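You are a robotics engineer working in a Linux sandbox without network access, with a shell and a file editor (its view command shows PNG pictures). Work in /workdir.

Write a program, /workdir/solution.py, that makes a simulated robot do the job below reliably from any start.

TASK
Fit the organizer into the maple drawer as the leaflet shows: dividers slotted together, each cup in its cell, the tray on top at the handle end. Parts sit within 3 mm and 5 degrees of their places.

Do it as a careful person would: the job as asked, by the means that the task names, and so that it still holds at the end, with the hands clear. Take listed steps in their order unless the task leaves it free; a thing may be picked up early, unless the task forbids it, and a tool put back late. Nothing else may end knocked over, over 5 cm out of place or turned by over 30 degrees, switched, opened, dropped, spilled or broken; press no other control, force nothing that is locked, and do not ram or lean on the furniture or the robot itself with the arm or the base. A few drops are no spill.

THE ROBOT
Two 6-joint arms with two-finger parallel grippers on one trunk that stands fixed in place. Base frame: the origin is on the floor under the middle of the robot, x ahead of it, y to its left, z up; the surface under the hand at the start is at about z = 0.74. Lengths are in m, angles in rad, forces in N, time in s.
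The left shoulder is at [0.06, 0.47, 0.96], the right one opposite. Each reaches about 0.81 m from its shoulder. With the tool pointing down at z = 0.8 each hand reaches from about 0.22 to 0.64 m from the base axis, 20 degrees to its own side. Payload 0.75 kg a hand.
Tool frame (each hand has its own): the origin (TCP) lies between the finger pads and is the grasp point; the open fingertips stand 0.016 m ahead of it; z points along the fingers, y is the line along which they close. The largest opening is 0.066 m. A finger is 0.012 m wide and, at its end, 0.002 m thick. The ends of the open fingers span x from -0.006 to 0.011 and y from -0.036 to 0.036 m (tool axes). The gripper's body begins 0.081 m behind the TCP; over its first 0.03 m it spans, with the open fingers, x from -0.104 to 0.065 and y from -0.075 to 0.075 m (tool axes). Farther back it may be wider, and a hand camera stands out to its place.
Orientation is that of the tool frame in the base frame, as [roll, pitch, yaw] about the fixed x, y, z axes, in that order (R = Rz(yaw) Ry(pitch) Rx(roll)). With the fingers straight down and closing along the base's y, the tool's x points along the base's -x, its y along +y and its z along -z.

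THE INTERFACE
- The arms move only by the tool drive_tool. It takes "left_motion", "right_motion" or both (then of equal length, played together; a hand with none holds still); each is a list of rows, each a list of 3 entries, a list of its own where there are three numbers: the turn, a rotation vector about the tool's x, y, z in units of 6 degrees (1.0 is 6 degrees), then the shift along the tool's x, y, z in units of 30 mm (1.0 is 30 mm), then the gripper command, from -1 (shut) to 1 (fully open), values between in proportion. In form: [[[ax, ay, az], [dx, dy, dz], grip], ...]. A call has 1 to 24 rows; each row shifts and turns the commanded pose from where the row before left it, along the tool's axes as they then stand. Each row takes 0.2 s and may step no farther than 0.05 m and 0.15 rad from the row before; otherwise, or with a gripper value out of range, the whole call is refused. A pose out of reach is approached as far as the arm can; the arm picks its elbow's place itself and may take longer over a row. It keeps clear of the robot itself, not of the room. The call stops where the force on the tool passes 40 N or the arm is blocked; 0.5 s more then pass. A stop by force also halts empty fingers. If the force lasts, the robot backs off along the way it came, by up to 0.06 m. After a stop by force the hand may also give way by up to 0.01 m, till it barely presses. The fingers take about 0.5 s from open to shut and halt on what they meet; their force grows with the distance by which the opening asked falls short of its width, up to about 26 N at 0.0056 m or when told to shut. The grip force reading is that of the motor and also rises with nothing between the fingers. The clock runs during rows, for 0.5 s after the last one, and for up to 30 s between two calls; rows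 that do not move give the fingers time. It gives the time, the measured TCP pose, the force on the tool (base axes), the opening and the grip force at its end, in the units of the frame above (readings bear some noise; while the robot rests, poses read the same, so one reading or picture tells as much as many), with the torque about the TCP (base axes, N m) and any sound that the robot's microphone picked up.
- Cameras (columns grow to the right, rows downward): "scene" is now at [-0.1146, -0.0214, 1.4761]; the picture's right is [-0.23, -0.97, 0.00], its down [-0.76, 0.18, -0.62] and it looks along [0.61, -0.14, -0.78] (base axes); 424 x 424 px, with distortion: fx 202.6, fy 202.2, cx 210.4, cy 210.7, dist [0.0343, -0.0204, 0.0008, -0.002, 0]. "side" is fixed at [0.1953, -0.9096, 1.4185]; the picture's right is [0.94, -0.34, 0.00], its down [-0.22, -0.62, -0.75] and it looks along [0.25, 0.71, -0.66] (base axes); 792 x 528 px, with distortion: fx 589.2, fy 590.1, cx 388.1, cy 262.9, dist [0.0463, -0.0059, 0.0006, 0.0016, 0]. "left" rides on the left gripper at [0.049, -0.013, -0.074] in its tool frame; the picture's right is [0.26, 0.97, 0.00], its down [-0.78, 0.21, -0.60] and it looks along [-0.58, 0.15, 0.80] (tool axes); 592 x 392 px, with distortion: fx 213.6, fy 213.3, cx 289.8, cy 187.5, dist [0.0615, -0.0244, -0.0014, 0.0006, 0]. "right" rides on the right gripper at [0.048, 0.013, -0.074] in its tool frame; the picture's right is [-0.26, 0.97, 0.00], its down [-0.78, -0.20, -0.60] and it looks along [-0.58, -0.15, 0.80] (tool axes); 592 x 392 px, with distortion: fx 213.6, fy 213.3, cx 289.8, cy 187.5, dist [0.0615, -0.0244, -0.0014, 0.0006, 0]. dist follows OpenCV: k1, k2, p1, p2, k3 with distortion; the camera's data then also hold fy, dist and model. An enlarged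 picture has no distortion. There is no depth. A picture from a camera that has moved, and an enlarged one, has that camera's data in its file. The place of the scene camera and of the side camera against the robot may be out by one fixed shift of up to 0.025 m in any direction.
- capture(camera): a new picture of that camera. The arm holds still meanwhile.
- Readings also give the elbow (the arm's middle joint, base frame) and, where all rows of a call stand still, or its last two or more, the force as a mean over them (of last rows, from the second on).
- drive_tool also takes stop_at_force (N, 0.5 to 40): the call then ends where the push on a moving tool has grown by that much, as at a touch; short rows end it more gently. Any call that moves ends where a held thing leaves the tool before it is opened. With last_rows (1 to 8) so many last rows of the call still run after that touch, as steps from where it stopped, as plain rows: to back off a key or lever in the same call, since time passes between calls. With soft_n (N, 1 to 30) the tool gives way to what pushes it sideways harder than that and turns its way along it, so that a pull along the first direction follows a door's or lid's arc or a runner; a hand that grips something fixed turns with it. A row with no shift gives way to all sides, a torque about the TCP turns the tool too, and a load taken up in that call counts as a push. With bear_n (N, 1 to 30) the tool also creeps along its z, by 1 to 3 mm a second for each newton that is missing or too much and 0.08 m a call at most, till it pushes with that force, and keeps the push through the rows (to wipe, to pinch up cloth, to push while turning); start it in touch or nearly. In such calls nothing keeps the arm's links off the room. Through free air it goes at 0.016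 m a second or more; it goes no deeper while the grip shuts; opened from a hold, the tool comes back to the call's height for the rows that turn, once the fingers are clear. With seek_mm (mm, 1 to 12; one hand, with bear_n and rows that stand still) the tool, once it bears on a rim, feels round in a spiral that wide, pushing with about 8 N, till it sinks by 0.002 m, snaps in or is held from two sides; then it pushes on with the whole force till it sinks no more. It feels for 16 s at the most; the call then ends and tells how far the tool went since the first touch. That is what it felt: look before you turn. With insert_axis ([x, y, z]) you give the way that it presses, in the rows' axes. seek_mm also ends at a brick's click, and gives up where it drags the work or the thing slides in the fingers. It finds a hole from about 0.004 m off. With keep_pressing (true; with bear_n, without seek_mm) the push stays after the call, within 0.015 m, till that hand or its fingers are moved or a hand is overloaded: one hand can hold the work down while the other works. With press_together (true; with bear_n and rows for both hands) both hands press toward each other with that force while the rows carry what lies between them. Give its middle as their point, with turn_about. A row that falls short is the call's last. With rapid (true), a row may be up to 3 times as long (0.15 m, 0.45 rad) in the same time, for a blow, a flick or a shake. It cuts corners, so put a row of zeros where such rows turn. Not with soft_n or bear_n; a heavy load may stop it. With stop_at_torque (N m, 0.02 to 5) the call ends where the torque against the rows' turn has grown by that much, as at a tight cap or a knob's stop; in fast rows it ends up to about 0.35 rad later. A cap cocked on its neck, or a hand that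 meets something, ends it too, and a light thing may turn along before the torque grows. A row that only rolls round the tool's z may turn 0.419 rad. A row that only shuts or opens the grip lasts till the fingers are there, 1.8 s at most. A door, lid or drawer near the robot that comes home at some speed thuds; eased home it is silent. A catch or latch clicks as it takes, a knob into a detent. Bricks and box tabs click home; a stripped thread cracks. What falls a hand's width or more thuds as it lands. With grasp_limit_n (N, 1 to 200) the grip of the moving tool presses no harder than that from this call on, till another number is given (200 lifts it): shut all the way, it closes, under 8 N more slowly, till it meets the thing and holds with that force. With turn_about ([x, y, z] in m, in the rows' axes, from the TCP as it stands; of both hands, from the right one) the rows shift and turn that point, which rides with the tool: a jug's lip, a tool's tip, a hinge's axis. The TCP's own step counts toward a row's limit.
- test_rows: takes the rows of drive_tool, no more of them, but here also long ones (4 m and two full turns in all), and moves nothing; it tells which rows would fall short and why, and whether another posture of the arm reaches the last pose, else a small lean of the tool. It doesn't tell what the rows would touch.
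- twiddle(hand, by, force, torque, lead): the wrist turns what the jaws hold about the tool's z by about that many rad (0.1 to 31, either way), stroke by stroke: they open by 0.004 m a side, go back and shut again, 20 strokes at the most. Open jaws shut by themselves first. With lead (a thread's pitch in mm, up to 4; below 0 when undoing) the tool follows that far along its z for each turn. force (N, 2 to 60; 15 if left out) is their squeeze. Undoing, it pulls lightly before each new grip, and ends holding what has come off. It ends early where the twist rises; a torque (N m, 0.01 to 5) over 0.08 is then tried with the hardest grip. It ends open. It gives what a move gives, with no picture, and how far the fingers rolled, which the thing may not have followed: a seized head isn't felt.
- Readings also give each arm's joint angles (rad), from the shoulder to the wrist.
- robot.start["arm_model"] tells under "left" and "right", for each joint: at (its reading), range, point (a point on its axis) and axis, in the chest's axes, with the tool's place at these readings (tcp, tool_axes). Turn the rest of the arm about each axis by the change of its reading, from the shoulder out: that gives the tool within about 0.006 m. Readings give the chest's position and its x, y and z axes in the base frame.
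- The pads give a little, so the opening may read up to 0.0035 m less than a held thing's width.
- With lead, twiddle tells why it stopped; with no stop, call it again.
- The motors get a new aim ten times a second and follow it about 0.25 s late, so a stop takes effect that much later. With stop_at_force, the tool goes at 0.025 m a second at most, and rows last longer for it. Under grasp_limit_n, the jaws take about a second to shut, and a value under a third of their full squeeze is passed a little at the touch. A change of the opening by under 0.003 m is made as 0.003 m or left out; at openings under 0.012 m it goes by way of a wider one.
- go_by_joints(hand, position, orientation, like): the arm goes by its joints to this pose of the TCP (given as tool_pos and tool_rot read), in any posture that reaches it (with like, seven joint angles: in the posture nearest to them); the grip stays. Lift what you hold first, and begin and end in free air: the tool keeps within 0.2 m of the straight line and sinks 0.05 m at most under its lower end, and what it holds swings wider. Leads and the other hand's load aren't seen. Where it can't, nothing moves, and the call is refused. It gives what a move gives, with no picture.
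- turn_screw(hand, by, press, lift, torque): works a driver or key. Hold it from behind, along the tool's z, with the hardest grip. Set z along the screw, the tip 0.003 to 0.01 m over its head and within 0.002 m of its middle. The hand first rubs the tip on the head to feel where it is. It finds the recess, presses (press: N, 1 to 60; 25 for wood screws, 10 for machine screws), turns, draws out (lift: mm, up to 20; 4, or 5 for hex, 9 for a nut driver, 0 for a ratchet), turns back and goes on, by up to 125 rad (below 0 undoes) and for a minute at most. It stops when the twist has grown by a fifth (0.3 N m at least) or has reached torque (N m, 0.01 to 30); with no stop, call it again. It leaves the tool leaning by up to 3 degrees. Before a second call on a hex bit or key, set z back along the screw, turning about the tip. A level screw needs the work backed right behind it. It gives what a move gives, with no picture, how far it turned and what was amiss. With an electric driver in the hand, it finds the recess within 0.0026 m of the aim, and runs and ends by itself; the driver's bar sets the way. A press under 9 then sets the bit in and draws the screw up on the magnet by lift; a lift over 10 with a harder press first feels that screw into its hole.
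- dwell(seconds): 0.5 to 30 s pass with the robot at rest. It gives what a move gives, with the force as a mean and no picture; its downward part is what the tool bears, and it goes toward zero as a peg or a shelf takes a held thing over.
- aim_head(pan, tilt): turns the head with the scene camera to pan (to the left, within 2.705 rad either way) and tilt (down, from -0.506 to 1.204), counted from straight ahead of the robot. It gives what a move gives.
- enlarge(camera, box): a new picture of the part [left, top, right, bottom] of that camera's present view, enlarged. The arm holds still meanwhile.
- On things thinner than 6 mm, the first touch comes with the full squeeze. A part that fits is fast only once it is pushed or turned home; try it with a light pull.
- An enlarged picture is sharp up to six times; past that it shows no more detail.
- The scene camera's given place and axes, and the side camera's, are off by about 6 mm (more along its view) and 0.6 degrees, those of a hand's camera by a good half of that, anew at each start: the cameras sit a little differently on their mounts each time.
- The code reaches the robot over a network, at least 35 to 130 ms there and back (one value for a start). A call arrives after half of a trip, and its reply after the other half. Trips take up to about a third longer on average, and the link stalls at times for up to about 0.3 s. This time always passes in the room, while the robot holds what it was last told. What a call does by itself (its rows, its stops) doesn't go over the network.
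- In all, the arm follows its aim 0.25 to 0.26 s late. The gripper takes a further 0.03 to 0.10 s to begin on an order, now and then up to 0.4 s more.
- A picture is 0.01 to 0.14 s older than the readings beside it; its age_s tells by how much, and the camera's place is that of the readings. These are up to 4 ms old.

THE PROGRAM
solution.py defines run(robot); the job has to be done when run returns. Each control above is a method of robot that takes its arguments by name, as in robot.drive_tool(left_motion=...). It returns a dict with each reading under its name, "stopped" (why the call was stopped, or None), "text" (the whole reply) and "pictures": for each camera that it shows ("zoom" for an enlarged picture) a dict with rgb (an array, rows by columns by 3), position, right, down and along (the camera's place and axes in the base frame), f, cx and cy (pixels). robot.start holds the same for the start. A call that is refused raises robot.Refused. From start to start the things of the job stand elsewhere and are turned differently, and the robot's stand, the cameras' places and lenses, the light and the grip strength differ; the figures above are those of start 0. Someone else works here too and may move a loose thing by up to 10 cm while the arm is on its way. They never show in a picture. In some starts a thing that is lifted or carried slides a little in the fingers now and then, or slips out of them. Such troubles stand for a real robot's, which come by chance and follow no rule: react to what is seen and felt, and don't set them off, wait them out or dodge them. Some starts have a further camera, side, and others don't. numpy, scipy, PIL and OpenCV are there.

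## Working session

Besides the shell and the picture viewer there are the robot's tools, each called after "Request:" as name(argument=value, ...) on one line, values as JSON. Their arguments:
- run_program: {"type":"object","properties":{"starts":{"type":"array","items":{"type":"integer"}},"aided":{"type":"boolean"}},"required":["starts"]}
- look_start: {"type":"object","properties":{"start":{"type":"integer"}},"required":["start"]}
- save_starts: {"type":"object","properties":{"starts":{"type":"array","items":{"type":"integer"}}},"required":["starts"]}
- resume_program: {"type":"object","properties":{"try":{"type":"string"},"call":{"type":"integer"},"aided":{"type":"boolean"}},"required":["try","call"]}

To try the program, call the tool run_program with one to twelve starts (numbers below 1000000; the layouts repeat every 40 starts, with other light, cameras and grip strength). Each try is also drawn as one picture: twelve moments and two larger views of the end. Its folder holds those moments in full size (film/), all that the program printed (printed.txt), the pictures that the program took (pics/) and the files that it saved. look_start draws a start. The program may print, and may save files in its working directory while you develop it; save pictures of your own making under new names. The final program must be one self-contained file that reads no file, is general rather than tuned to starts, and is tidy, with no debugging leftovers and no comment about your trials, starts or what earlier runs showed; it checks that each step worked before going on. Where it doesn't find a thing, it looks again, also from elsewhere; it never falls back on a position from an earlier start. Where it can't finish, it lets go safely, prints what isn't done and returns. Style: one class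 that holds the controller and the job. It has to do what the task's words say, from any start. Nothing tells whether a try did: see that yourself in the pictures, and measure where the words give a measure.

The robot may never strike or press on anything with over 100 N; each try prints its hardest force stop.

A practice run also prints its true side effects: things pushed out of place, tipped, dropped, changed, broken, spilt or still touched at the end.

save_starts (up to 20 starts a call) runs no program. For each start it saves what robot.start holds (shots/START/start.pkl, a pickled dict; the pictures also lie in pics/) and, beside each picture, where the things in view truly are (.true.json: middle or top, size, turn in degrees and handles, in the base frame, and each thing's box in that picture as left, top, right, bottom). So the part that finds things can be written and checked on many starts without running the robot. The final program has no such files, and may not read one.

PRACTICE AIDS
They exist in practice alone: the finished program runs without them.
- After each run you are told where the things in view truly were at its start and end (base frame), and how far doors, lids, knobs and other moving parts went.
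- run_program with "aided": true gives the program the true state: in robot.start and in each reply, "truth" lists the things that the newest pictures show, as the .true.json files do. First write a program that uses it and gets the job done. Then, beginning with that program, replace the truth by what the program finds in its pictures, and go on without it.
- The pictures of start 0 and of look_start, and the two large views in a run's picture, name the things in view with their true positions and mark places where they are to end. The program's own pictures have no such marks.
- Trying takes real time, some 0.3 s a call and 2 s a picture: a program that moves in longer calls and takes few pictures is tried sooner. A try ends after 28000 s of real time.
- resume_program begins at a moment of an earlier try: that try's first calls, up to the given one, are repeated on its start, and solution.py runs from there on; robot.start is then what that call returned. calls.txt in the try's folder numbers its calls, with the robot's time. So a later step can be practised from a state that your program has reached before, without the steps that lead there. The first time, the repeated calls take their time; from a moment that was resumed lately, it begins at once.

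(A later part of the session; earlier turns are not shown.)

```bash
cd /workdir; sed -n '/DROP/,$p' runs/023_start181/dev.txt | grep -v ' mv \|travel\|jaws\|FORGET\|INSTALL' | sed -E 's/\[[-0-9, ]{40,}\]/[..]/; s/rel .*vs/vs/; s/first /f/; s/ divider//' | cut -c1-150 | head -22; for r in 172 177 189; do echo == $r;  sed -n '/DROP/,$p' runs/023_start$r/dev.txt | grep -v ' mv \|travel\|jaws\|FORGET\|INSTALL\|ENTER\|LET_GO\|INSPECT\|GRASP' | sed -E 's/\[[-0-9, ]{40,}\]/[..]/; s/rel .*vs/vs/; s/first /f/; s/ divider//; s/inn \[[^]]*\]//' | awk '/LOCATE/{c=3} /DROP|PRINT|PLAN|SHOVE|SET_DOWN/{print; next} /look/&&c-->0{print}' | cut -c1-130; done
```

```text
[78] DROP fcross 0.068 0.002 0.35
[80] PRINT fcross: it slipped out of the fingers
[87] LOCATE ['fcross'] t=178.0
[90]   look 13.8s slr fcd:73/33/68 = 0.55 [..] inn [0.57 0.24 0.76]   vs truth [1 0 0] tilt 90
[93]   look 0.6s slr fcd:76/43/68 = 0.60 [58, 58] inn [ 0.   0.  -0.1  0.   0.   0. ]   vs truth [1 0 0] tilt 90
[93] PLAN fcross 0.9s cost 6.3 left tip [-20.  -1.  20.] z [ 0.17 -0.98  0.  ] w 40 > tip [20.  0. 17.] z [-0.34  0.   -0.94] w 6 at [0.32 0.08 0.9 ]
[93] GRASP ['fcross', 'left'] t=178.0
[99]   look 0.5s slr fcd:57/26/60 = 0.44 [22, 25] inn [-0.1  0.1  0.   0.1  0.1 -0. ]   vs truth [1 0 0] tilt 90
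[99] PRINT fcross: the first cross divider isn't where it was
[106] LOCATE ['fcross'] t=213.3
[109]   look 16.2s slr fcd:75/58/68 = 0.66 [..] inn [0.57 0.24 0.76]   vs truth [1 0 1] tilt 90
[112]   look 0.4s slr fcd:76/35/64 = 0.56 [43, 44] inn [ 0.1  0.  -0.1  0.1  0.   0. ]   vs truth [1 0 1] tilt 90
[112] PLAN fcross 1.0s cost 6.2 left tip [-20.  -1.  20.] z [ 0.26 -0.97  0.  ] w 40 > tip [20.  0. 17.] z [-0.26  0.   -0.97] w 6 at [0.33 0.06 0.9 ]
[112] GRASP ['fcross', 'left'] t=213.3
[118]   look 0.5s slr fcd:60/22/56 = 0.43 [22, 26] inn [ 0.   0.1  0.1  0.1 -0.1 -0. ]   vs truth [1 0 1] tilt 90
[118] PRINT fcross: the first cross divider isn't where it was
[125] LOCATE ['fcross'] t=249.3
[128]   look 11.0s slr fcd:75/62/71 = 0.68 [..] inn [0.57 0.24 0.76]   vs truth [1 0 1] tilt 90
[131]   look 0.5s slr fcd:76/36/64 = 0.57 [43, 44] inn [ 0.1 -0.  -0.1  0.1  0.   0. ]   vs truth [1 0 1] tilt 90
[131] PLAN fcross 0.9s cost 6.6 left tip [-20.  -1.  20.] z [ 0.34 -0.94  0.  ] w 40 > tip [20.  0. 17.] z [-0.34  0.   -0.94] w 6 at [0.33 0.07 0.9 ]
[131] GRASP ['fcross', 'left'] t=249.3
[136]   look 0.5s slr fcd:47/53/60 = 0.51 [35, 36] inn [ 0.1  0.1 -0.2  0.1  0.   0. ]   vs truth [1 1 1] tilt 90
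== 172
[76] DROP fcross 0.045 0.001 -0.34
[78] PRINT fcross: it slipped out of the fingers
[88]   look 8.0s slr fcd:87/79/0 = 0.81 [..]    vs truth [ 0 -8  0] tilt 90
[91]   look 0.6s slr fcd:85/77/0 = 0.79 [70, 72]    vs truth [ 0 -8  0] tilt 90
[91] SHOVE ['fcross'] t=171.9
[103] PRINT fcross: no way to carry it
[109]   look 9.0s slr fcd:84/69/0 = 0.75 [..]    vs truth [ 0 -8  1] tilt 90
[112]   look 0.9s slr fcd:80/68/0 = 0.73 [61, 62]    vs truth [ 0 -8  0] tilt 90
[112] SHOVE ['fcross'] t=210.1
[123] PRINT fcross: no way to carry it
[129]   look 9.3s slr fcd:88/54/0 = 0.70 [..]    vs truth [-1 -7  1] tilt 90
[132]   look 0.4s slr fcd:85/60/0 = 0.71 [58, 58]    vs truth [-1 -7  1] tilt 90
[132] PLAN fcross 1.1s cost 6.4 left tip [-60.   1.  20.] z [0.57 0.82 0.  ] w 40 > tip [ 0.  0. 17.] z [ 0.09  0.   -1.  ] w 6 at
[137]   look 0.5s slr fcd:70/73/0 = 0.70 [58, 60]    vs truth [-1 -6  1] tilt 90
[147] PLAN fcross 0.5s cost 5.6 left tip [-59.   1.  20.] z [0.57 0.82 0.  ] w 0 > tip [ 0.  0. 17.] z [ 0.09  0.   -1.  ] w 6 at 
[173] PLAN fcross 0.0s cost 0.0 right tip [-2.  0. 16.] z [ 0.08 -0.   -1.  ] w 0 z 0.008
[217] PLAN white cup 0.3s cost 0.9 right tip [  0. -26.  44.] z [-0.26  0.   -0.97] w 3 z 0.008
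[233] DROP white cup 0.061 -0.005 0.39
[235] PRINT white cup: it slipped out of the fingers
[244]   look 0.8s slr wc:97/92/96 = 0.94 [138, 138]    vs truth [-6 -5  0] tilt 0
[247]   look 0.4s slr wc:95/90/96 = 0.93 [134, 135]    vs truth [-5 -5  0] tilt 0
[247] PLAN white cup 0.2s cost 1.0 right tip [-26.   0.  44.] z [ 0.    0.34 -0.94] w 3 z 0.008
[252]   look 0.4s slr wc:92/94/98 = 0.93 [114, 113]    vs truth [-5 -5  0] tilt 0
[263] PLAN white cup 0.0s cost 0.1 right tip [-26.  -0.  45.] z [ 0.    0.34 -0.94] w 0 z 0.008
[314] PLAN tray 0.2s cost 1.0 right tip [ 26. -20.  11.] z [ 0.    0.34 -0.94] w 4 z 0.048
[331] DROP tray 0.084 -0.004 -0.53
[333] PRINT tray: it slipped out of the fingers
[342]   look 0.5s slr tray:94/95/71 = 0.85 [158]    vs truth [-5 -6 -2] tilt 0
[345]   look 0.6s slr tray:94/95/72 = 0.86 [160, 162]    vs truth [-4 -6 -2] tilt 0
[345] PLAN tray 0.2s cost 1.8 right tip [-26.  20.  11.] z [ 0.   -0.26 -0.97] w 4 z 0.048
[350]   look 0.8s slr tray:94/90/64 = 0.82 [134, 134]    vs truth [-4 -6 -2] tilt 0
[360] PLAN tray 0.0s cost 0.9 right tip [-26.  17.  11.] z [-0.   -0.26 -0.97] w 0 z 0.048
[407] PRINT Every part is in its place.
== 177
[79] DROP fcross 0.059 -0.001 0.3
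[81] PRINT fcross: it slipped out of the fingers
[91]   look 14.9s slr fcd:63/56/67 = 0.59 [..]    vs truth [-1 -5  1] tilt 90
[94]   look 0.5s slr fcd:65/41/71 = 0.55 [48, 49]    vs truth [-1 -5  1] tilt 90
[94] PLAN fcross 1.3s cost 6.4 left tip [-20.  -1.  20.] z [ 0.34 -0.94  0.  ] w 40 > tip [20.  0. 17.] z [-0.17  0.   -0.98] w 6 
[100]   look 0.5s slr fcd:58/19/75 = 0.43 [22, 21]    vs truth [-2 -5  1] tilt 90
[100] PRINT fcross: the first cross divider isn't where it was
[110]   look 15.1s slr fcd:66/47/67 = 0.57 [..]    vs truth [-1 -5  0] tilt 90
[113]   look 0.4s slr fcd:63/32/65 = 0.49 [42, 43]    vs truth [-1 -5  1] tilt 90
[113] PLAN fcross 1.0s cost 6.2 left tip [-20.  -1.  20.] z [ 0.26 -0.97  0.  ] w 40 > tip [20.  0. 17.] z [-0.17  0.   -0.98] w 6
[119]   look 0.4s slr fcd:64/39/76 = 0.54 [35, 27]    vs truth [-1 -5  1] tilt 90
[129] PLAN fcross 0.5s cost 6.0 left tip [-19.  -1.  20.] z [ 0.26 -0.96  0.  ] w 0 > tip [50.  0. 17.] z [ 0.  0. -1.] w 6 at [ 0
[152] PLAN fcross 0.0s cost 0.0 right tip [50.  0. 15.] z [-0. -0. -1.] w 0 z 0.008
[202] PLAN white cup 0.1s cost 1.5 right tip [-26.   8.  44.] z [ 0.    0.5  -0.87] w 3 z 0.008
[219] DROP white cup 0.092 0.01 0.42
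[221] PRINT white cup: it slipped out of the fingers
[229]   look 1.3s slr wc:96/86/98 = 0.92 [152, 151, 152]    vs truth [-1 -3  0] tilt 11
[232]   look 0.4s slr wc:96/93/98 = 0.95 [149, 149]    vs truth [ 0 -3 -1] tilt 11
[232] PLAN white cup 0.2s cost 2.0 right tip [-26.   8.  44.] z [ 0.    0.5  -0.87] w 3 z 0.008
[237]   look 0.5s slr wc:90/91/98 = 0.92 [137, 140]    vs truth [-1 -3  0] tilt 11
[248] PLAN white cup 0.0s cost 0.8 right tip [-26.   9.  42.] z [ 0.    0.5  -0.87] w 0 z 0.008
[261] PRINT white cup: it has turned too far in the fingers
[262] PLAN white cup 0.0s cost 0.4 right tip [-26.   9.  42.] z [ 0.04  0.52 -0.85] w 0 z 0.008
[266] PRINT white cup: it has turned too far in the fingers
[266] PLAN white cup 2.3s cost 20.1 right tip [-26.   9.  45.] z [ 0.03  0.43 -0.9 ] w 0 > tip [ 0.  0. 16.] z [0. 0. 1.] w 53 at 
[290] PLAN white cup 0.7s cost 8.0 left tip [ 0.  0. 16.] z [0.01 0.   1.  ] w 0 > tip [-26.   8.  44.] z [ 0.    0.57 -0.82] w 3 
[314] PLAN white cup 0.0s cost 0.2 right tip [-26.   7.  43.] z [ 0.    0.57 -0.82] w 0 z 0.008
[360] PLAN tray 0.1s cost 2.2 right tip [-26.  80.  11.] z [ 0.   -0.26 -0.97] w 4 z 0.048
[380] DROP tray 0.057 0.02 0.3
[382] PRINT tray: it slipped out of the fingers
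[392]   look 0.5s slr tray:97/87/58 = 0.79 [150]    vs truth [-4 -2  1] tilt 0
[395]   look 0.6s slr tray:96/89/69 = 0.84 [155, 156]    vs truth [-4 -2  1] tilt 0
[395] PLAN tray 0.2s cost 2.5 right tip [-26.  80.  11.] z [ 0.   -0.26 -0.97] w 4 z 0.048
[400]   look 0.9s slr tray:89/86/62 = 0.78 [134, 138]    vs truth [-3 -2  1] tilt 0
[413] PLAN tray 0.0s cost 0.5 right tip [-26.  80.  12.] z [-0.   -0.25 -0.97] w 0 z 0.048
[466] PRINT Every part is in its place.
== 189
[82] DROP fcross 0.054 0.005 0.4
[84] PRINT fcross: it slipped out of the fingers
[94]   look 13.7s slr fcd:45/88/60 = 0.63 [..]    vs truth [ 4 -4  1] tilt 44
[97]   look 0.6s slr fcd:51/95/76 = 0.73 [89, 95]    vs truth [ 4 -4  1] tilt 44
[97] SHOVE ['fcross'] t=182.8
[106] PRINT fcross: no way to carry it
[112]   look 16.2s slr fcd:59/78/82 = 0.72 [..]    vs truth [ 4 -4  0] tilt 90
[115]   look 0.5s slr fcd:57/78/80 = 0.71 [98, 97]    vs truth [ 3 -4  0] tilt 90
[115] PLAN fcross 0.6s cost 12.8 left tip [-80.   1.  20.] z [0.77 0.64 0.  ] w 40 > tip [ 0.  0. 17.] z [ 0.  0. -1.] w 6 at [ 0.
[120]   look 0.6s slr fcd:51/76/76 = 0.67 [86, 89]    vs truth [ 3 -4  1] tilt 90
[131] PLAN fcross 0.6s cost 5.6 left tip [-78.   2.  20.] z [0.77 0.64 0.  ] w 0 > tip [ 0.  0. 17.] z [ 0.  0. -1.] w 6 at [ 0.27
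[154] PLAN fcross 0.0s cost 0.0 right tip [ 1.  0. 17.] z [ 0. -0. -1.] w 0 z 0.008
[198] PLAN white cup 0.4s cost 0.5 right tip [26.  0. 44.] z [ 0.  0. -1.] w 3 z 0.008
[214] DROP white cup 0.096 -0.004 0.67
[216] PRINT white cup: it slipped out of the fingers
[226]   look 0.8s slr wc:84/95/92 = 0.88 [110, 108]    vs truth [-3 -3 -1] tilt 9
[229]   look 0.4s slr wc:85/88/89 = 0.86 [108, 109]    vs truth [-3 -3 -1] tilt 9
[229] PLAN white cup 0.4s cost 0.6 right tip [-26.   8.  44.] z [ 0.    0.09 -1.  ] w 3 z 0.008
[234]   look 0.5s slr wc:86/82/88 = 0.85 [95, 99]    vs truth [-2 -3 -1] tilt 9
[244] PLAN white cup 0.0s cost 0.0 right tip [-26.   9.  43.] z [-0.    0.09 -1.  ] w 0 z 0.008
[286] PLAN tray 0.3s cost 0.1 right tip [0. 0. 9.] z [ 0.  0. -1.] w 56 z 0.048
[303] DROP tray 0.061 -0.01 0.26
[305] PRINT tray: it slipped out of the fingers
[317]   look 0.6s slr tray:96/77/94 = 0.88 [156]    vs truth [-5 -6 -1] tilt 0
[320]   look 0.5s slr tray:95/75/94 = 0.87 [157, 156]    vs truth [-5 -6 -1] tilt 0
[320] PLAN tray 0.3s cost 0.5 right tip [  0. -20.   9.] z [ 0.   -0.09 -1.  ] w 56 z 0.048
[324]   look 0.8s slr tray:84/72/60 = 0.71 [93, 98]    vs truth [-5 -6 -1] tilt 0
[335] PLAN tray 0.0s cost 0.0 right tip [  0. -22.  10.] z [ 0.   -0.08 -1.  ] w 0 z 0.048
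[374] PRINT Every part is in its place.
```

```bash
cd /workdir && ls && cat build.sh && wc -l src/*.py && cat src/e_job.py
```

```text
__pycache__
base.py
build.sh
dev
e1.py
e2.py
e3.py
e4.py
e5.py
mk.sh
mkdrop.sh
mos.py
pics
reach.py
rect.py
runs
shots
solution.py
src
src_old6
src_old7
src_old8
src_old9
start0
summ.py
v
#!/bin/bash
# build.sh [final]
cd /workdir
if [ "$1" = final ]; then cat src/[a-y]_*.py > solution.py; else cat src/[a-z]_*.py > solution.py; fi
python -m py_compile solution.py && wc -l solution.py
  189 src/a_geom.py
  223 src/b_vision.py
   66 src/b_wsearch.py
  225 src/c_arm.py
  411 src/d_robot.py
  547 src/e_job.py
  108 src/z_dev.py
 1769 total

    # ------------------------------------------------------------ finding the things

    def rest(self, name, pose, way):
        """The lowest pose, on a line up from this one, at which a part is in nothing else."""
        poses = np.array([frame(rise * way / way[2]) @ pose for rise in np.arange(0, 0.11, 0.002)])
        return poses[np.argmin(self.overlap(name, poses) > MM)]

    def sightings(self, name, view):
        """Bunches of poses at which a lost thing may be, the likeliest first; each with whether it has fallen,
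        and the share of its edges that ends the search."""
        kind, last = self.kind[name], self.pose(name)
        group = [(shape, inv(last) @ pose) for shape, pose in self.bodies([name, *self.riders(name)])]
        handled = name in PLAN and not np.allclose(last, frame(TABLE_MIDDLE))
        if handled and np.linalg.norm(self.miss(name)[:2]) < 0.05:
            yield [self.nearest_place(name)], False, SURE
        for turn in (0, 0.26, -0.26) if kind in DIVIDERS else ():
            below = [levelled(last) @ flat(0, aside * MM, TABLE_Z - last[2, 3], turn) for aside in (0, -15, 15, -30, 30)]
            yield [self.rest(name, pose @ attitude, UP) for attitude in attitudes(kind, True) for pose in below], True, CONFIRMED
        for fallen in (False, True) if handled or name in PLAN and self.attempt else (False,):
            above = overhead(view, self.bodies(self.known()), SHAPES[kind].material[0], fallen)
            area, found = STANDS.get(kind, WORK_AREA), []
            if handled:
                reach = 0.085 * (2 if kind in DIVIDERS else self.attempt + 1)
                area = (last[:2, 3:] + [-reach, reach]).clip(area[:, :1], area[:, 1:])
            for attitude in attitudes(kind, fallen):
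                turns = np.arange(0, 360 / (1 if fallen else SYMMETRY[kind]), 10 if kind in CUPS else 3) * DEG
                placed = [(shape, attitude @ pose) for shape, pose in group]
                found += [(score, pose @ attitude) for score, pose in scan(above, placed, area, turns)]
            for poses in spots(found):
                poses = [self.rest(name, pose, view.pose[:3, 3] - pose[:3, 3]) if fallen else pose for pose in poses]
                yield poses, fallen, FOUND if name in STANDS else SURE

    def locate(self, name, view):
        """Searches a view for a lost thing, and takes the likeliest places under a closer look with every camera."""
        names, best = [name, *self.riders(name)], (FOUND, None)
        for poses, fallen, enough in self.sightings(name, view):
            self.attend(poses[0][:3, 3])
            before, middle = self.estimate(), frame(SHAPES[self.kind[name]].corners.mean(0))
            doubt = spread([25, 25, 0.3], [0.05, 0.05, 3]) if name in STANDS else spread(8, 9) if fallen else spread(5, 6)
            guesses = [partial(self.set, name, None, pose, doubt, pose @ middle) for pose in poses]
            points = np.vstack([apply(pose @ inv(self.pose(name)), self.corners(*names)) for pose in poses])
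            share = self.weigh(self.close_ups(points), names, guesses, 30 if fallen else 14)[name]
            if self.possible(name):
                if share > enough:
                    self.lost.remove(name)
                    return
                best = max(best, (share, self.pose(name)), key=lambda entry: entry[0])
            self.restore(before)
        if best[1] is not None:
            self.set(name, None, best[1], spread(3, 3))
            self.lost.remove(name)

    def survey(self, *wanted):
        """Looks for the lost things; for the wanted ones also with the hands' cameras."""
        for camera in self.eyes:
            if self.lost & set(wanted):
                self.attend(np.mean([self.pose(name)[:3, 3] for name in self.lost & set(wanted)], 0))
                view = self.view(camera, self.panorama() if camera == "scene" else self.shoot(camera))
                for name in self.kind:
                    if name in self.lost and (name in wanted or camera == "scene" and len(self.eyes) > 1):
                        self.locate(name, view)
        if self.lost & set(wanted):
            raise RuntimeError("no sight of the " + " or the ".join(self.lost & set(wanted)))

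    def calibrate(self, hand):
        """Looks at the drawer from several postures, which shows the errors of the joints and of the camera."""
        side, centre = 1 if hand == "left" else -1, self.pose("drawer")[:3, 3]
        stay = partial(self.loosen, "drawer", np.zeros(6))
        self.attend(centre)
        shares = [self.weigh({hand: self.shoot(hand)}, ["drawer"], [stay])["drawer"]]
        for x, y, z, roll in ((0.34, 0.28, 1.04, 1.7), (0.50, 0.22, 1.04, 0.0), (0.45, 0.04, 1.0, 0.9), (0.32, 0.05, 1.0, -2.0)):
            posture = self.joints(hand, pointing((x, side * y - 0.06, z), centre))
            posture[5] = -side * roll
            if np.isfinite(strain(self.chain[hand], posture)):
                self.travel(hand, posture)
                shares.append(self.weigh({hand: self.shoot(hand)}, ["drawer"], [stay])["drawer"])
        self.retire(hand)
        if sorted(shares)[1] < FOUND:
            self.forget("drawer")
            raise RuntimeError("the hand's camera doesn't see the drawer where it should")
        self.eyes.append(hand)

    def prepare(self):
        """Finds the drawer, and sets the cameras right by it."""
        if self.eyes == ["scene"]:
            self.robot.aim_head(pan=-0.12 + 0.2 * np.sin(2 * self.attempt), tilt=0.85)
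            self.set("scene camera", None, camera_pose(self.shoot("scene")), spread(15, 0.5))
        self.survey("drawer")
        if self.eyes == ["scene"]:
            behind = self.corners("drawer")
            self.keep_out[2:] = [block((behind[:, 0].max() + 0.07, 2), behind[:, 1].mean() + np.array([-0.3, 0.3]), (0, 1.02))]
        for hand in HANDS:
            if hand not in self.eyes:
                self.calibrate(hand)

    # ------------------------------------------------------------ planning

    def rate(self, name, hand, pose, grasps, spare=0.0, height=CARRY):
        """What each grasp would cost this hand with the part at this pose, and on the way straight up to a height."""
        tools = pose @ grasps.pose
        stops = np.array([tools, tools @ BACK_OFF, lifted(tools, TABLE_Z + height - pose[2, 3])])
        cost = strain(self.chain[hand], self.joints(hand, stops)).mean(0)
        for opening in set(grasps.opening):
            chosen = np.isfinite(cost) & (grasps.opening == opening)
            points, room = gripper_points(hand, opening)
            gap = (distance(apply(tools[chosen], points), self.obstacles(name), 0.014) - room).min(1) + spare
            cost[chosen] += np.where(gap > 0, (np.maximum(6 * MM - gap, 0) / (4 * MM)) ** 2, np.inf)
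        return cost

    def puts(self, name, hand, grasps, spare=0.0):
        """For each grasp, the cost of the best way to put the part in, and the pose at which it is let go."""
        kind, place = PLAN[name]
        places, costs = [], []
        # Where the hand can't go all the way, the part is let slide down the rest.
        for short, extra in ((0, 0), (0.022, 8))[:1 if kind == "tray" else 2]:
            if np.min(costs, initial=np.inf) > extra - 4:
                places += alike(kind, lifted(place, short))
                costs += [self.rate(name, hand, self.pose("drawer") @ pose, grasps, spare) + extra for pose in places[len(costs):]]
        return np.min(costs, 0) + grasps.cost, np.array(places)[np.argmin(costs, 0)]

    def meeting(self, name, holds):
        """The easiest pose in the air at which both hands can hold the part ({hand: tool in the part's frame})."""
        left, right = (apply(holds[hand] @ inv(self.chain[hand].tool), self.chain[hand].points[4]) for hand in HANDS)
        across = Rotation.align_vectors([[0, 1, 0]], [left - right])[0].as_matrix()
        turns = Rotation.from_euler("yxz", list(product(range(0, 360, 15), (-20, 0, 20), (-40, -20, 0, 20, 40))), degrees=True)
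        poses = np.array([frame(-turn @ (left + right) / 2, turn) for turn in turns.as_matrix() @ across])
        places = np.array([frame(place) for place in product((0.3, 0.38), (-0.08, 0, 0.08), (1.05, 1.12, 1.19))])
        poses = (places[:, None] @ poses).reshape(-1, 4, 4)
        corners = apply(poses, SHAPES[self.kind[name]].corners)
        poses = poses[(corners[..., 2].min(1) > TABLE_Z + CARRY + 0.03) & (np.abs(corners[..., 0] - 0.4).max(1) < 0.18)]
        cost = 5 * (poses[:, 2, 3] - TABLE_Z - CARRY)
        for hand, hold in holds.items():
            cost += strain(self.chain[hand], self.joints(hand, np.array([poses @ hold, poses @ hold @ BACK_OFF]))).mean(0)
            cost += 1 + (poses @ hold)[:, 2, 2]
        return (cost.min(), poses[cost.argmin()]) if len(cost) else (np.inf, None)

    def exchange(self, name, giver, firsts, first_costs, second_costs, best):
        """The cheapest hand-over from one of the giver's grasps to one of the other hand's, if it beats the best plan so far."""
        hand, seconds = PARTNER[giver], self.grasps[self.kind[name]]
        if first_costs.min() + second_costs.min() + HAND_OVER_COST >= best.cost:
            return best
        mine = cheapest(first_costs, 400, best.cost - HAND_OVER_COST - second_costs.min())
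        theirs = cheapest(second_costs, 60 if len(mine) > 1 and "cup" not in name else 400, best.cost - HAND_OVER_COST - first_costs.min())
        costs = crowding(hand, pick(seconds, theirs), pick(firsts, mine)) + second_costs[theirs, None] + first_costs[mine]
        pairs = [(row[j] + HAND_OVER_COST, mine[j], k) for k, row in zip(theirs, costs) for j in cheapest(row, 3)]
        for cost, j, k in sorted(pairs)[:12]:
            if cost < best.cost:
                more, pose = self.meeting(name, {giver: firsts.pose[j], hand: seconds.pose[k]})
                if cost + 0.5 * more < best.cost:
                    best = Record(cost=cost + 0.5 * more, hand=giver, grasp=pick(firsts, j), second=pick(seconds, k), meeting=pose)
        return best

    def plan(self, name):
        """Chooses the hand and grasp that take a part to its place, with hand-overs on the way if that is better."""
        grasps, holder = self.grasps[self.kind[name]], self.parent[name]
        if holder in HANDS:
            starts = {holder: (self.holding(holder), np.zeros(1))}
        else:
            # Each new attempt favours other grasps.
            whim = np.random.default_rng(self.attempt).exponential(2 * self.attempt, len(grasps.cost))
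            for height in (CARRY, 0.04):
                starts = {hand: (grasps, self.rate(name, hand, self.pose(name), grasps, height=height) + whim) for hand in HANDS}
                if any(np.isfinite(picks.min()) for _, picks in starts.values()):
                    break
        best, puts = Record(cost=np.inf), cache(lambda hand: self.puts(name, hand, grasps))

        def onward(hand, hand_overs):
            """The cost from each grasp of this hand to the end, with so many hand-overs still to come."""
            if not hand_overs:
                return puts(hand)[0]
            later = onward(PARTNER[hand], hand_overs - 1)
            few = cheapest(later, 12)
            costs = crowding(PARTNER[hand], pick(grasps, few), grasps) + later[few, None]
            return costs.min(0, initial=np.inf) + grasps.cost + 3 * HAND_OVER_COST

        for hand, (own, picks) in starts.items():
            costs, places = self.puts(name, hand, own, 2 * MM) if hand == holder else puts(hand)
            k = np.argmin(picks + costs)
            if picks[k] + costs[k] < best.cost:
                best = Record(cost=picks[k] + costs[k], hand=hand, grasp=pick(own, k), place=places[k], meeting=None)
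            k = np.argmin(picks + own.cost)
            if holder is None and "cup" in name and picks[k] + own.cost[k] + costs.min() + RELAY_COST < best.cost:
                best = Record(cost=picks[k] + own.cost[k] + costs.min() + RELAY_COST, hand=hand, grasp=pick(own, k), relay=True)
        for more, (giver, (own, picks)) in product(range(3), starts.items()):
            picks = picks + 0.5 * own.cost + 2 * (giver == holder)
            if picks.min() + HAND_OVER_COST * (1 + 3 * more) < best.cost:
                best = self.exchange(name, giver, own, picks, onward(PARTNER[giver], more), best)
        if not np.isfinite(best.cost):
            if holder in HANDS:
                self.set_down(name)
            elif self.kind[name] in DIVIDERS and abs(self.pose(name)[2, 2]) < 0.95:
                with suppress(RuntimeError):
                    self.shove(name)
            elif distance(self.corners(name), self.keep_out[2:], 0.05).min() < 0.05:
                # The part stands by the room that is kept for the leaflet, which must then be farther back.
                self.keep_out[2][0].low[0, 0] += 0.04
            if self.parent[name] is None:
                self.forget(name)
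            raise RuntimeError("no way to carry it")
        return best

    # ------------------------------------------------------------ handling

    def holding(self, hand):
        """The grasp that a hand has, as it truly turned out."""
        hold = inv(self.local[self.riders(hand)[0]])
        return Record(pose=hold[None], opening=np.array([self.grip[hand].opening]), cost=np.zeros(1))

    def slip(self, name, doubt, slide=0.0, swing=0.0):
        """Supposes that a part has slid along its length and swung between the fingers, give or take `doubt` (mm)."""
        pads = self.pose(self.parent[name]) @ frame(FINGERTIP / 2)
        pose = pads @ frame(axes=rot([0, swing, 0])) @ inv(pads) @ self.pose(name) @ frame(np.eye(3)[int(name == "tray")] * slide)
        self.local[name] = inv(self.pose(self.parent[name])) @ pose
        self.loosen(name, spread([doubt, 0.15, doubt], [0.3, 1.2 * doubt, 0.2]), pads)

    def confirm(self, name):
        """Makes sure that a part is still where it is taken to be, or else follows it. Gives how far it has moved."""
        parent, before = self.parent[name], self.pose(name)
        if parent in HANDS:
            self.watch(name)
        else:
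            names = [parent, *self.riders(parent)] if parent else [name]
            moves = spread([15, 15, 4], [3, 3, 7]) if names[0] in PLAN else spread([15, 15, 0], [0, 0, 7])
            axes = frame(self.pose(names[0])[:3, 3])
            shares = self.look(names, [partial(self.loosen, names[0], share * moves, axes) for share in (0.02, 1)])
< truncated lines 267-312 >
...(0, -0.4, 0.4, -0.8, 0.8)]
            wide = self.weigh(pictures, names, guesses)
            if min(wide.values()) > FOUND:
                return
            self.restore(before)
        self.require(shares, dict.fromkeys(others, CONFIRMED))
        if shares[name] < FAINT:
            raise RuntimeError("it isn't seen in the hand")

    def foot(self, name):
        """The height in the drawer of the highest corner of a part's underside."""
        return apply(inv(self.pose("drawer")), self.corners(name)[::2])[:, 2].max()

    def tool(self, name, place, height, twist=np.zeros(6)):
        """The tool's pose that has a held part over its place at this height, nudged by a twist in the drawer's axes."""
        return self.pose("drawer") @ nudge(lifted(place, height - place[2, 3]), twist) @ inv(self.local[name])

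    def guided(self, name, place, height, aside=0.0):
        """As `tool`, but a part that reaches from wall to wall is left where the walls keep it along its length."""
        length = place[:3, int(name == "tray")] * ("cup" not in name)
        along = np.clip((inv(self.pose("drawer")) @ self.pose(name) - place)[:3, 3] @ length, -2.5 * MM, 2.5 * MM)
        return self.tool(name, place, height, np.r_[along * length + aside * place[:3, 1], 0, 0, 0])

    def enter(self, name, place, height):
        """Takes a part that just fits between two walls past their tops: one end first, and that against its wall."""
        hand, ends = self.parent[name], SHAPES[self.kind[name]].corners.max()
        lead = np.array([-1.0, 0, 0] if self.kind[name] == "long" else [0, 1.0, 0])
        pitch = np.cross(UP, lead) * 0.008 / ends
        self.steer(hand, self.tool(name, place, 0.088, np.r_[-0.005 * lead, pitch]), self.corners(name), (2, 3), 3)
        self.move(hand, self.tool(name, place, 0.069, np.r_[-0.005 * lead, pitch]))
        for level, shift, tilt in ((0.069, 0.003, 1), (height, 0.003, 0), (height, 0, 0)):
            self.move(hand, self.tool(name, place, level, np.r_[shift * lead, tilt * pitch]), 0.04, free=False)

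    def feel(self, name, place, top, bottom):
        """Lowers a part while swaying it sideways, so that it finds the gap that it has missed."""
        hand, shares = self.parent[name], np.linspace(0, 1, 37)[1:]
        heights = np.interp(shares, [0, 0.1, 0.9, 1], [top, LINER_TOP + 2 * MM, LINER_TOP - 7 * MM, bottom])
        sways = np.interp(shares, [0, 0.2, 0.8, 1], [2, 3, 3, 1]) * MM * np.sin(8 * np.pi * shares)
        self.follow(hand, self.joints(hand, np.array([self.guided(name, place, *row) for row in zip(heights, sways)])), free=False)

    def put(self, name, place):
        """Lowers a held part into its place. Where it catches on the walls or the liner, it is raised and aimed anew."""
        hand, cup = self.parent[name], "cup" in name
        heights = np.maximum((CARRY, LINER_TOP + 0.009, LINER_TOP - 0.012), place[2, 3])[:2 if name == "tray" else 3]
        self.attend(apply(self.pose("drawer"), place[:3, 3] + 0.06 * UP), [PARTNER[hand]])
        self.travel(hand, self.joints(hand, self.tool(name, place, CARRY)))
        self.watch(name, "drawer")
        stage, misses = 0, 0
        while stage < len(heights) - 1:
            if np.isinf(self.rate(name, hand, self.pose("drawer") @ place, self.holding(hand), 3 * MM)[0]):
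                raise RuntimeError("it has turned too far in the fingers")
            if not stage and not cup:
                self.enter(name, place, heights[1])
            else:
                self.steer(hand, self.guided(name, place, heights[stage]), self.corners(name), (1.2 if cup else 0.9, 3), 6)
                if stage and misses:
                    self.feel(name, place, *heights[1:])
                else:
                    self.move(hand, self.guided(name, place, heights[stage + 1]), 0.04, free=not stage)
            self.watch(name, "drawer")
            if self.foot(name) < heights[stage + 1] + 0.009:
                stage += 1
                continue
            misses += 1
            if misses > 3:
                raise RuntimeError("it keeps catching")
            self.move(hand, self.tool(name, place, heights[stage]), free=False)
            self.watch(name, "drawer")
        with suppress(RuntimeError):
            (self.slide_down if self.kind[name] in DIVIDERS else self.centre)(name, place)
        if self.parent[name] == hand:
            self.let_go(name, "drawer")

    def slide_down(self, name, place):
        """Lowers a divider in its slots, step by step; where it binds, it goes no further."""
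        for height in place[2, 3] + np.array([20, 10, 0]) * MM:
            if height < self.foot(name) - 2 * MM:
                self.move(self.parent[name], self.guided(name, place, height), 0.03, free=False)
                self.watch(name, "drawer")
                if self.foot(name) > height + 5 * MM:
                    break

    def centre(self, name, place):
        """Brings a cup or the tray just over the middle of its place."""
        hand = self.parent[name]
        for height in place[2, 3] + np.array([8, 1.5, 0.8]) * MM:
            if self.foot(name) > height + 4 * MM:
                self.move(hand, self.guided(name, place, height), 0.03, free=False)
            self.watch(name, "drawer")
            if self.foot(name) > height + 8 * MM:
                break
            self.steer(hand, self.guided(name, place, height), self.corners(name), (0.9, 2), 8)

    def let_go(self, name, parent):
        hand = self.parent[name]
        self.set(name, parent, self.pose(name), spread(1.5, 1.5))
        self.jaws(hand, self.grip[hand].opening)
        self.retire(hand)

    def poke(self, name, spots, *pushes):
        """Sets the shut fingertips on a divider, at one of these spots in its frame, and pushes them on from there."""
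        level = levelled(self.pose(name))
        touches = make_touches(apply(inv(level) @ self.pose(name), spots))
        costs = {hand: self.rate(name, hand, level, touches) + touches.cost for hand in HANDS}
        hand = min(HANDS, key=lambda hand: costs[hand].min())
        if not np.isfinite(costs[hand].min()):
            raise RuntimeError("no way to touch it")
        goal = level @ touches.pose[costs[hand].argmin()]
        self.jaws(hand, 0.0)
        self.travel(hand, self.joints(hand, lifted(goal, 0.06)))
        self.steer(hand, lifted(goal, 0.012), apply(self.pose(hand), FINGERTIP[None]), (1, 3))
        with suppress(RuntimeError):
            for push in pushes:
                self.move(hand, frame(push) @ goal, 0.02, free=False)
        self.move(hand, lifted(self.pose(hand), 0.06))
        self.retire(hand)

    def press(self, name):
        """Presses a divider that sticks in its slots down at its higher end."""
        end = np.sign(self.pose(name)[2, 0]) * SHAPES[self.kind[name]].corners.max()
        depth = self.foot(name) - PLAN[name][1][2, 3]
        self.poke(name, [(share * end, 0, 0.04) for share in (0.8, 0.6, 0.4)], -(depth + 0.012) * UP)

    def shove(self, name):
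        """Slides a fallen divider away from what it lies against, with the fingertips in one of its slots."""
        points = apply(self.pose(name), SHAPES[self.kind[name]].points[::8])
        ways = np.array(list(product((-0.035, 0.035), (-0.03, 0.03), [0]))) @ levelled(self.pose(name))[:3, :3].T
        room = distance(points + ways[:, None], self.bodies(self.known(name))).mean(1)
        slot = (CROSS_SLOTS[0], 0, 26) if self.kind[name] == "long" else (LONG_SLOTS[0], 0, 14)
        sink = (np.ptp(points[:, 2]) / 2 + 4 * MM) * UP
        self.poke(name, np.array([slot]) * MM, -4 * MM * UP, ways[np.argmax(room - 0.02 * ways[:, 0])] - sink)

    def drag(self):
        """Draws the drawer a little nearer by the wall that faces the robot, if there is room for that."""
        self.attend(self.pose("drawer")[:3, 3])
        self.confirm("drawer")
        pose, grasps = self.pose("drawer"), self.grasps["drawer"]
        inside = "drawer", *self.riders("drawer")
        room = distance(apply(DRAG @ pose, SHAPES["drawer"].points[::8]) + 0.004 * UP, self.obstacles(*inside)).min()
        x, y, _ = ((pose @ grasps.pose)[:, :3, 3] - self.corners("drawer").mean(0)).T
        costs = {hand: self.rate("drawer", hand, pose, grasps) + (y / 0.03) ** 2 + 20 * x + grasps.cost for hand in HANDS}
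        hand = min(HANDS, key=lambda hand: costs[hand].min())
        if room > 5 * MM and np.isfinite(costs[hand].min()):
            self.grasp("drawer", hand, pick(grasps, costs[hand].argmin()))
            with suppress(RuntimeError):
                self.move(hand, DRAG @ self.pose(hand), 0.03, free=False)
            self.dragged = True
            self.forget("drawer")
            self.jaws(hand, self.grip[hand].opening)
            self.move(hand, self.pose(hand) @ BACK_OFF)
            self.survey("drawer")

    def set_down(self, name):
        """Stands a held part on the nearest free spot of the table."""
        hand, shape = self.parent[name], SHAPES[self.kind[name]]
        self.lift(hand)
        places = [flat(x, y, TABLE_Z + 3 * MM, yaw * np.pi / 4) for x in (0.38, 0.46, 0.54) for y in np.arange(-0.6, 0.5, 0.05) for yaw in range(8)]
        for place in sorted(places, key=lambda place: np.linalg.norm(offset(self.pose(name), place) / spread(100, 60))):
            free = distance(apply(place, shape.points[::8]) + 0.03 * UP, self.obstacles(name)).min() > 0.02
            if free and self.rate(name, hand, place, self.holding(hand))[0] < 6:
                self.travel(hand, self.joints(hand, lifted(place, CARRY) @ inv(self.local[name])))
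                self.move(hand, place @ inv(self.local[name]), 0.05, free=False)
                self.let_go(name, None)
                return

    # ------------------------------------------------------------ the job

    def nearest_place(self, name):
        """Of the poses in which a part looks right, the one that it is nearest to."""
        places = self.pose("drawer") @ alike(*PLAN[name])
        return min(places, key=lambda place: np.linalg.norm(offset(place, self.pose(name))[3:]))

    def miss(self, name):
        return offset(self.nearest_place(name), self.pose(name))

    def over_place(self, name):
        """Whether a part is in the drawer and true to its place, height apart. A divider's slots see to the last millimetres."""
        miss = self.miss(name)
        return (self.parent[name] == "drawer" and abs(miss[5]) < 4 * DEG
                and np.linalg.norm(miss[:2]) < (7 if self.kind[name] in DIVIDERS else 2.4) * MM)

    def seated(self, name):
        return self.over_place(name) and self.miss(name)[2] < 2 * MM and self.foot(name) < PLAN[name][1][2, 3] + 5 * MM

    def stuck(self, name):
        """Whether a divider is in its slots, but not down."""
        return self.kind[name] in DIVIDERS and self.over_place(name) and self.foot(name) < LINER_TOP - 3 * MM

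    def inspect(self, *names):
        """Measures with every camera how parts sit in the drawer."""
        self.attend(self.corners(*names).mean(0))
        pictures = self.close_ups(self.corners("drawer"))
        for name in names:
            place = self.nearest_place(name)
            play, stuck = spread([2.5, 2.5, 0.6], [0.3, 0.3, 2.5]), spread([4, 4, 12], 5)
            if self.kind[name] in DIVIDERS:
                play, stuck = spread([0.4, 0.4, 1.5], [1, 0.5, 0.15]), spread([1, 0.5, 12], [1.5, 4, 0.2])
            guesses = [partial(self.set, name, "drawer", place, play), partial(self.loosen, name, play),
                       partial(self.set, name, "drawer", lifted(place, 0.015), stuck)]
            self.require(self.weigh(pictures, [name, "drawer"], guesses), {"drawer": CONFIRMED, name: CONFIRMED})
            if self.kind[name] in DIVIDERS and self.seated(name):
                self.set(name, "drawer", place, play / 2)

    def take(self, name):
        """Picks a part up. Where it or its place is at the end of the reach, that is first brought nearer."""
        grasps = self.grasps[self.kind[name]]
        if not self.dragged and all(self.puts(name, hand, grasps)[0].min() > 4 for hand in HANDS):
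            self.drag()
        self.attend(self.pose(name)[:3, 3])
        self.confirm(name)
        plan = self.plan(name)
        self.grasp(name, plan.hand, plan.grasp)
        if hasattr(plan, "relay"):
            self.set_down(name)

    def install(self, name):
        """Takes a part from wherever it is to its place."""
        self.survey("drawer", name, self.parent[name])
        if self.parent[name] is None and np.linalg.norm(self.miss(name)[:2]) < 0.01:
            self.set(name, "drawer", self.pose(name), spread(1, 1))
        elif self.stuck(name) and self.attempt % 3:
            self.press(name)
        else:
            for _ in range(2):
                if self.parent[name] not in HANDS:
                    self.take(name)
            for _ in range(4 * (self.parent[name] in HANDS)):
                self.lift(self.parent[name])
                plan = self.plan(name)
                if plan.meeting is None:
                    self.put(name, plan.place)
                    break
                self.hand_over(name, plan)
        if self.parent[name] == "drawer":
            self.inspect(name)

    def unlocked(self):
        """The parts that can still move; a cross divider that is down locks the long ones under it."""
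        return [name for name in PLAN if self.kind[name] != "long" or not self.seated("first cross divider")]

    def undone(self):
        return [name for name in self.unlocked() if not self.seated(name)]

    def work(self):
        tries, checked = Counter(), False
        while not checked:
            name = "drawer" if len(self.eyes) < 3 else next(iter(self.undone()), "last look")
            self.attempt = tries[name]
            tries[name] += 1
            if self.attempt == TRIES:
                break
            try:
                if name == "drawer":
                    self.prepare()
                elif name in PLAN:
                    self.install(name)
                else:
                    self.survey("drawer")
                    self.inspect(*self.unlocked())
                    checked = not self.undone()
            except (RuntimeError, self.robot.Refused) as trouble:
                print(f"{name}: {trouble}")
                for hand in HANDS:
                    with suppress(RuntimeError):
                        if not self.riders(hand):
                            self.retire(hand)
        for hand in HANDS:
            with suppress(RuntimeError):
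                for name in self.riders(hand):
                    self.set_down(name)
                self.retire(hand)
        print("Not done: " + ", ".join(self.undone()) if self.undone() else "Every part is in its place.")


def run(robot):
    Fitter(robot).work()
```

```bash
cd /workdir && sed -n 170,275p src/e_job.py
```

```text
            if not hand_overs:
                return puts(hand)[0]
            later = onward(PARTNER[hand], hand_overs - 1)
            few = cheapest(later, 12)
            costs = crowding(PARTNER[hand], pick(grasps, few), grasps) + later[few, None]
            return costs.min(0, initial=np.inf) + grasps.cost + 3 * HAND_OVER_COST

        for hand, (own, picks) in starts.items():
            costs, places = self.puts(name, hand, own, 2 * MM) if hand == holder else puts(hand)
            k = np.argmin(picks + costs)
            if picks[k] + costs[k] < best.cost:
                best = Record(cost=picks[k] + costs[k], hand=hand, grasp=pick(own, k), place=places[k], meeting=None)
            k = np.argmin(picks + own.cost)
            if holder is None and "cup" in name and picks[k] + own.cost[k] + costs.min() + RELAY_COST < best.cost:
                best = Record(cost=picks[k] + own.cost[k] + costs.min() + RELAY_COST, hand=hand, grasp=pick(own, k), relay=True)
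        for more, (giver, (own, picks)) in product(range(3), starts.items()):
            picks = picks + 0.5 * own.cost + 2 * (giver == holder)
            if picks.min() + HAND_OVER_COST * (1 + 3 * more) < best.cost:
                best = self.exchange(name, giver, own, picks, onward(PARTNER[giver], more), best)
        if not np.isfinite(best.cost):
            if holder in HANDS:
                self.set_down(name)
            elif self.kind[name] in DIVIDERS and abs(self.pose(name)[2, 2]) < 0.95:
                with suppress(RuntimeError):
                    self.shove(name)
            elif distance(self.corners(name), self.keep_out[2:], 0.05).min() < 0.05:
                # The part stands by the room that is kept for the leaflet, which must then be farther back.
                self.keep_out[2][0].low[0, 0] += 0.04
            if self.parent[name] is None:
                self.forget(name)
            raise RuntimeError("no way to carry it")
        return best

    # ------------------------------------------------------------ handling

    def holding(self, hand):
        """The grasp that a hand has, as it truly turned out."""
        hold = inv(self.local[self.riders(hand)[0]])
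        return Record(pose=hold[None], opening=np.array([self.grip[hand].opening]), cost=np.zeros(1))

    def slip(self, name, doubt, slide=0.0, swing=0.0):
        """Supposes that a part has slid along its length and swung between the fingers, give or take `doubt` (mm)."""
        pads = self.pose(self.parent[name]) @ frame(FINGERTIP / 2)
        pose = pads @ frame(axes=rot([0, swing, 0])) @ inv(pads) @ self.pose(name) @ frame(np.eye(3)[int(name == "tray")] * slide)
        self.local[name] = inv(self.pose(self.parent[name])) @ pose
        self.loosen(name, spread([doubt, 0.15, doubt], [0.3, 1.2 * doubt, 0.2]), pads)

    def confirm(self, name):
        """Makes sure that a part is still where it is taken to be, or else follows it. Gives how far it has moved."""
        parent, before = self.parent[name], self.pose(name)
        if parent in HANDS:
            self.watch(name)
        else:
            names = [parent, *self.riders(parent)] if parent else [name]
            moves = spread([15, 15, 4], [3, 3, 7]) if names[0] in PLAN else spread([15, 15, 0], [0, 0, 7])
            axes = frame(self.pose(names[0])[:3, 3])
            shares = self.look(names, [partial(self.loosen, names[0], share * moves, axes) for share in (0.02, 1)])
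            self.require(shares, {name: FAINT, names[0]: CONFIRMED})
        return offset(before, self.pose(name))

    def require(self, shares, least):
        """Gives up a thing of which the pictures show too little."""
        for name in sorted(least, key=least.get, reverse=True):
            if shares[name] < least[name]:
                self.forget(name)
                raise RuntimeError(f"the {name} isn't where it was")

    def grasp(self, name, hand, grasp):
        """Closes a hand on a part, wherever that is."""
        self.jaws(hand, grasp.opening)
        self.travel(hand, self.joints(hand, self.pose(name) @ grasp.pose @ BACK_OFF))
        for back, tolerance in ((0.03, (2, 4)), (0.0, (1.3, 2.5)), (0.0, (2, 4))):
            if np.linalg.norm(self.confirm(name) / spread(12, 10)) > 1:
                raise RuntimeError("it has moved")
            self.steer(hand, self.pose(name) @ grasp.pose @ frame((0, 0, -back)), apply(self.pose(hand), FINGERTIP[None]), tolerance, 3)
        self.jaws(hand, 0.0)
        if self.width[hand] < EMPTY or abs(self.width[hand] - grasp.width) > 4 * MM:
            self.jaws(hand, grasp.opening)
            if self.parent[name] is None:
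                self.forget(name)
            raise RuntimeError("the fingers didn't close on it")
        # The fingers bring the part to their middle and square it up.
        seen = offset(np.eye(4), inv(self.pose(hand)) @ self.pose(name) @ grasp.pose) * [1, 0, 1, 0, 1, 0]
        pose = self.pose(hand) @ nudge(np.eye(4), seen) @ inv(grasp.pose)
        self.set(name, hand, pose, spread([1, 0.5, 1], [1.8, 1.5, 1]), self.pose(hand) @ frame(FINGERTIP))
        self.grip[hand] = grasp

    def hand_over(self, name, plan):
        giver = plan.hand
        self.travel(giver, self.joints(giver, plan.meeting @ inv(self.local[name])))
        self.watch(name)
        self.grasp(name, PARTNER[giver], plan.second)
        self.jaws(giver, self.grip[giver].opening)
        self.retire(giver)

    def watch(self, name, *others):
        """Measures how a part lies in the hand."""
        names = [name, *others]
        pictures = self.close_ups(self.corners(*names))
        shares = self.weigh(pictures, names, [partial(self.slip, name, doubt) for doubt in (1.5, 10)])
        if min(shares.values()) < CONFIRMED:
            before = self.estimate()
            guesses = [partial(self.slip, name, 8, slide, swing) for slide in (0, -0.03, 0.03) for swing in (0, -0.4, 0.4, -0.8, 0.8)]
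            wide = self.weigh(pictures, names, guesses)
            if min(wide.values()) > FOUND:
                return
```

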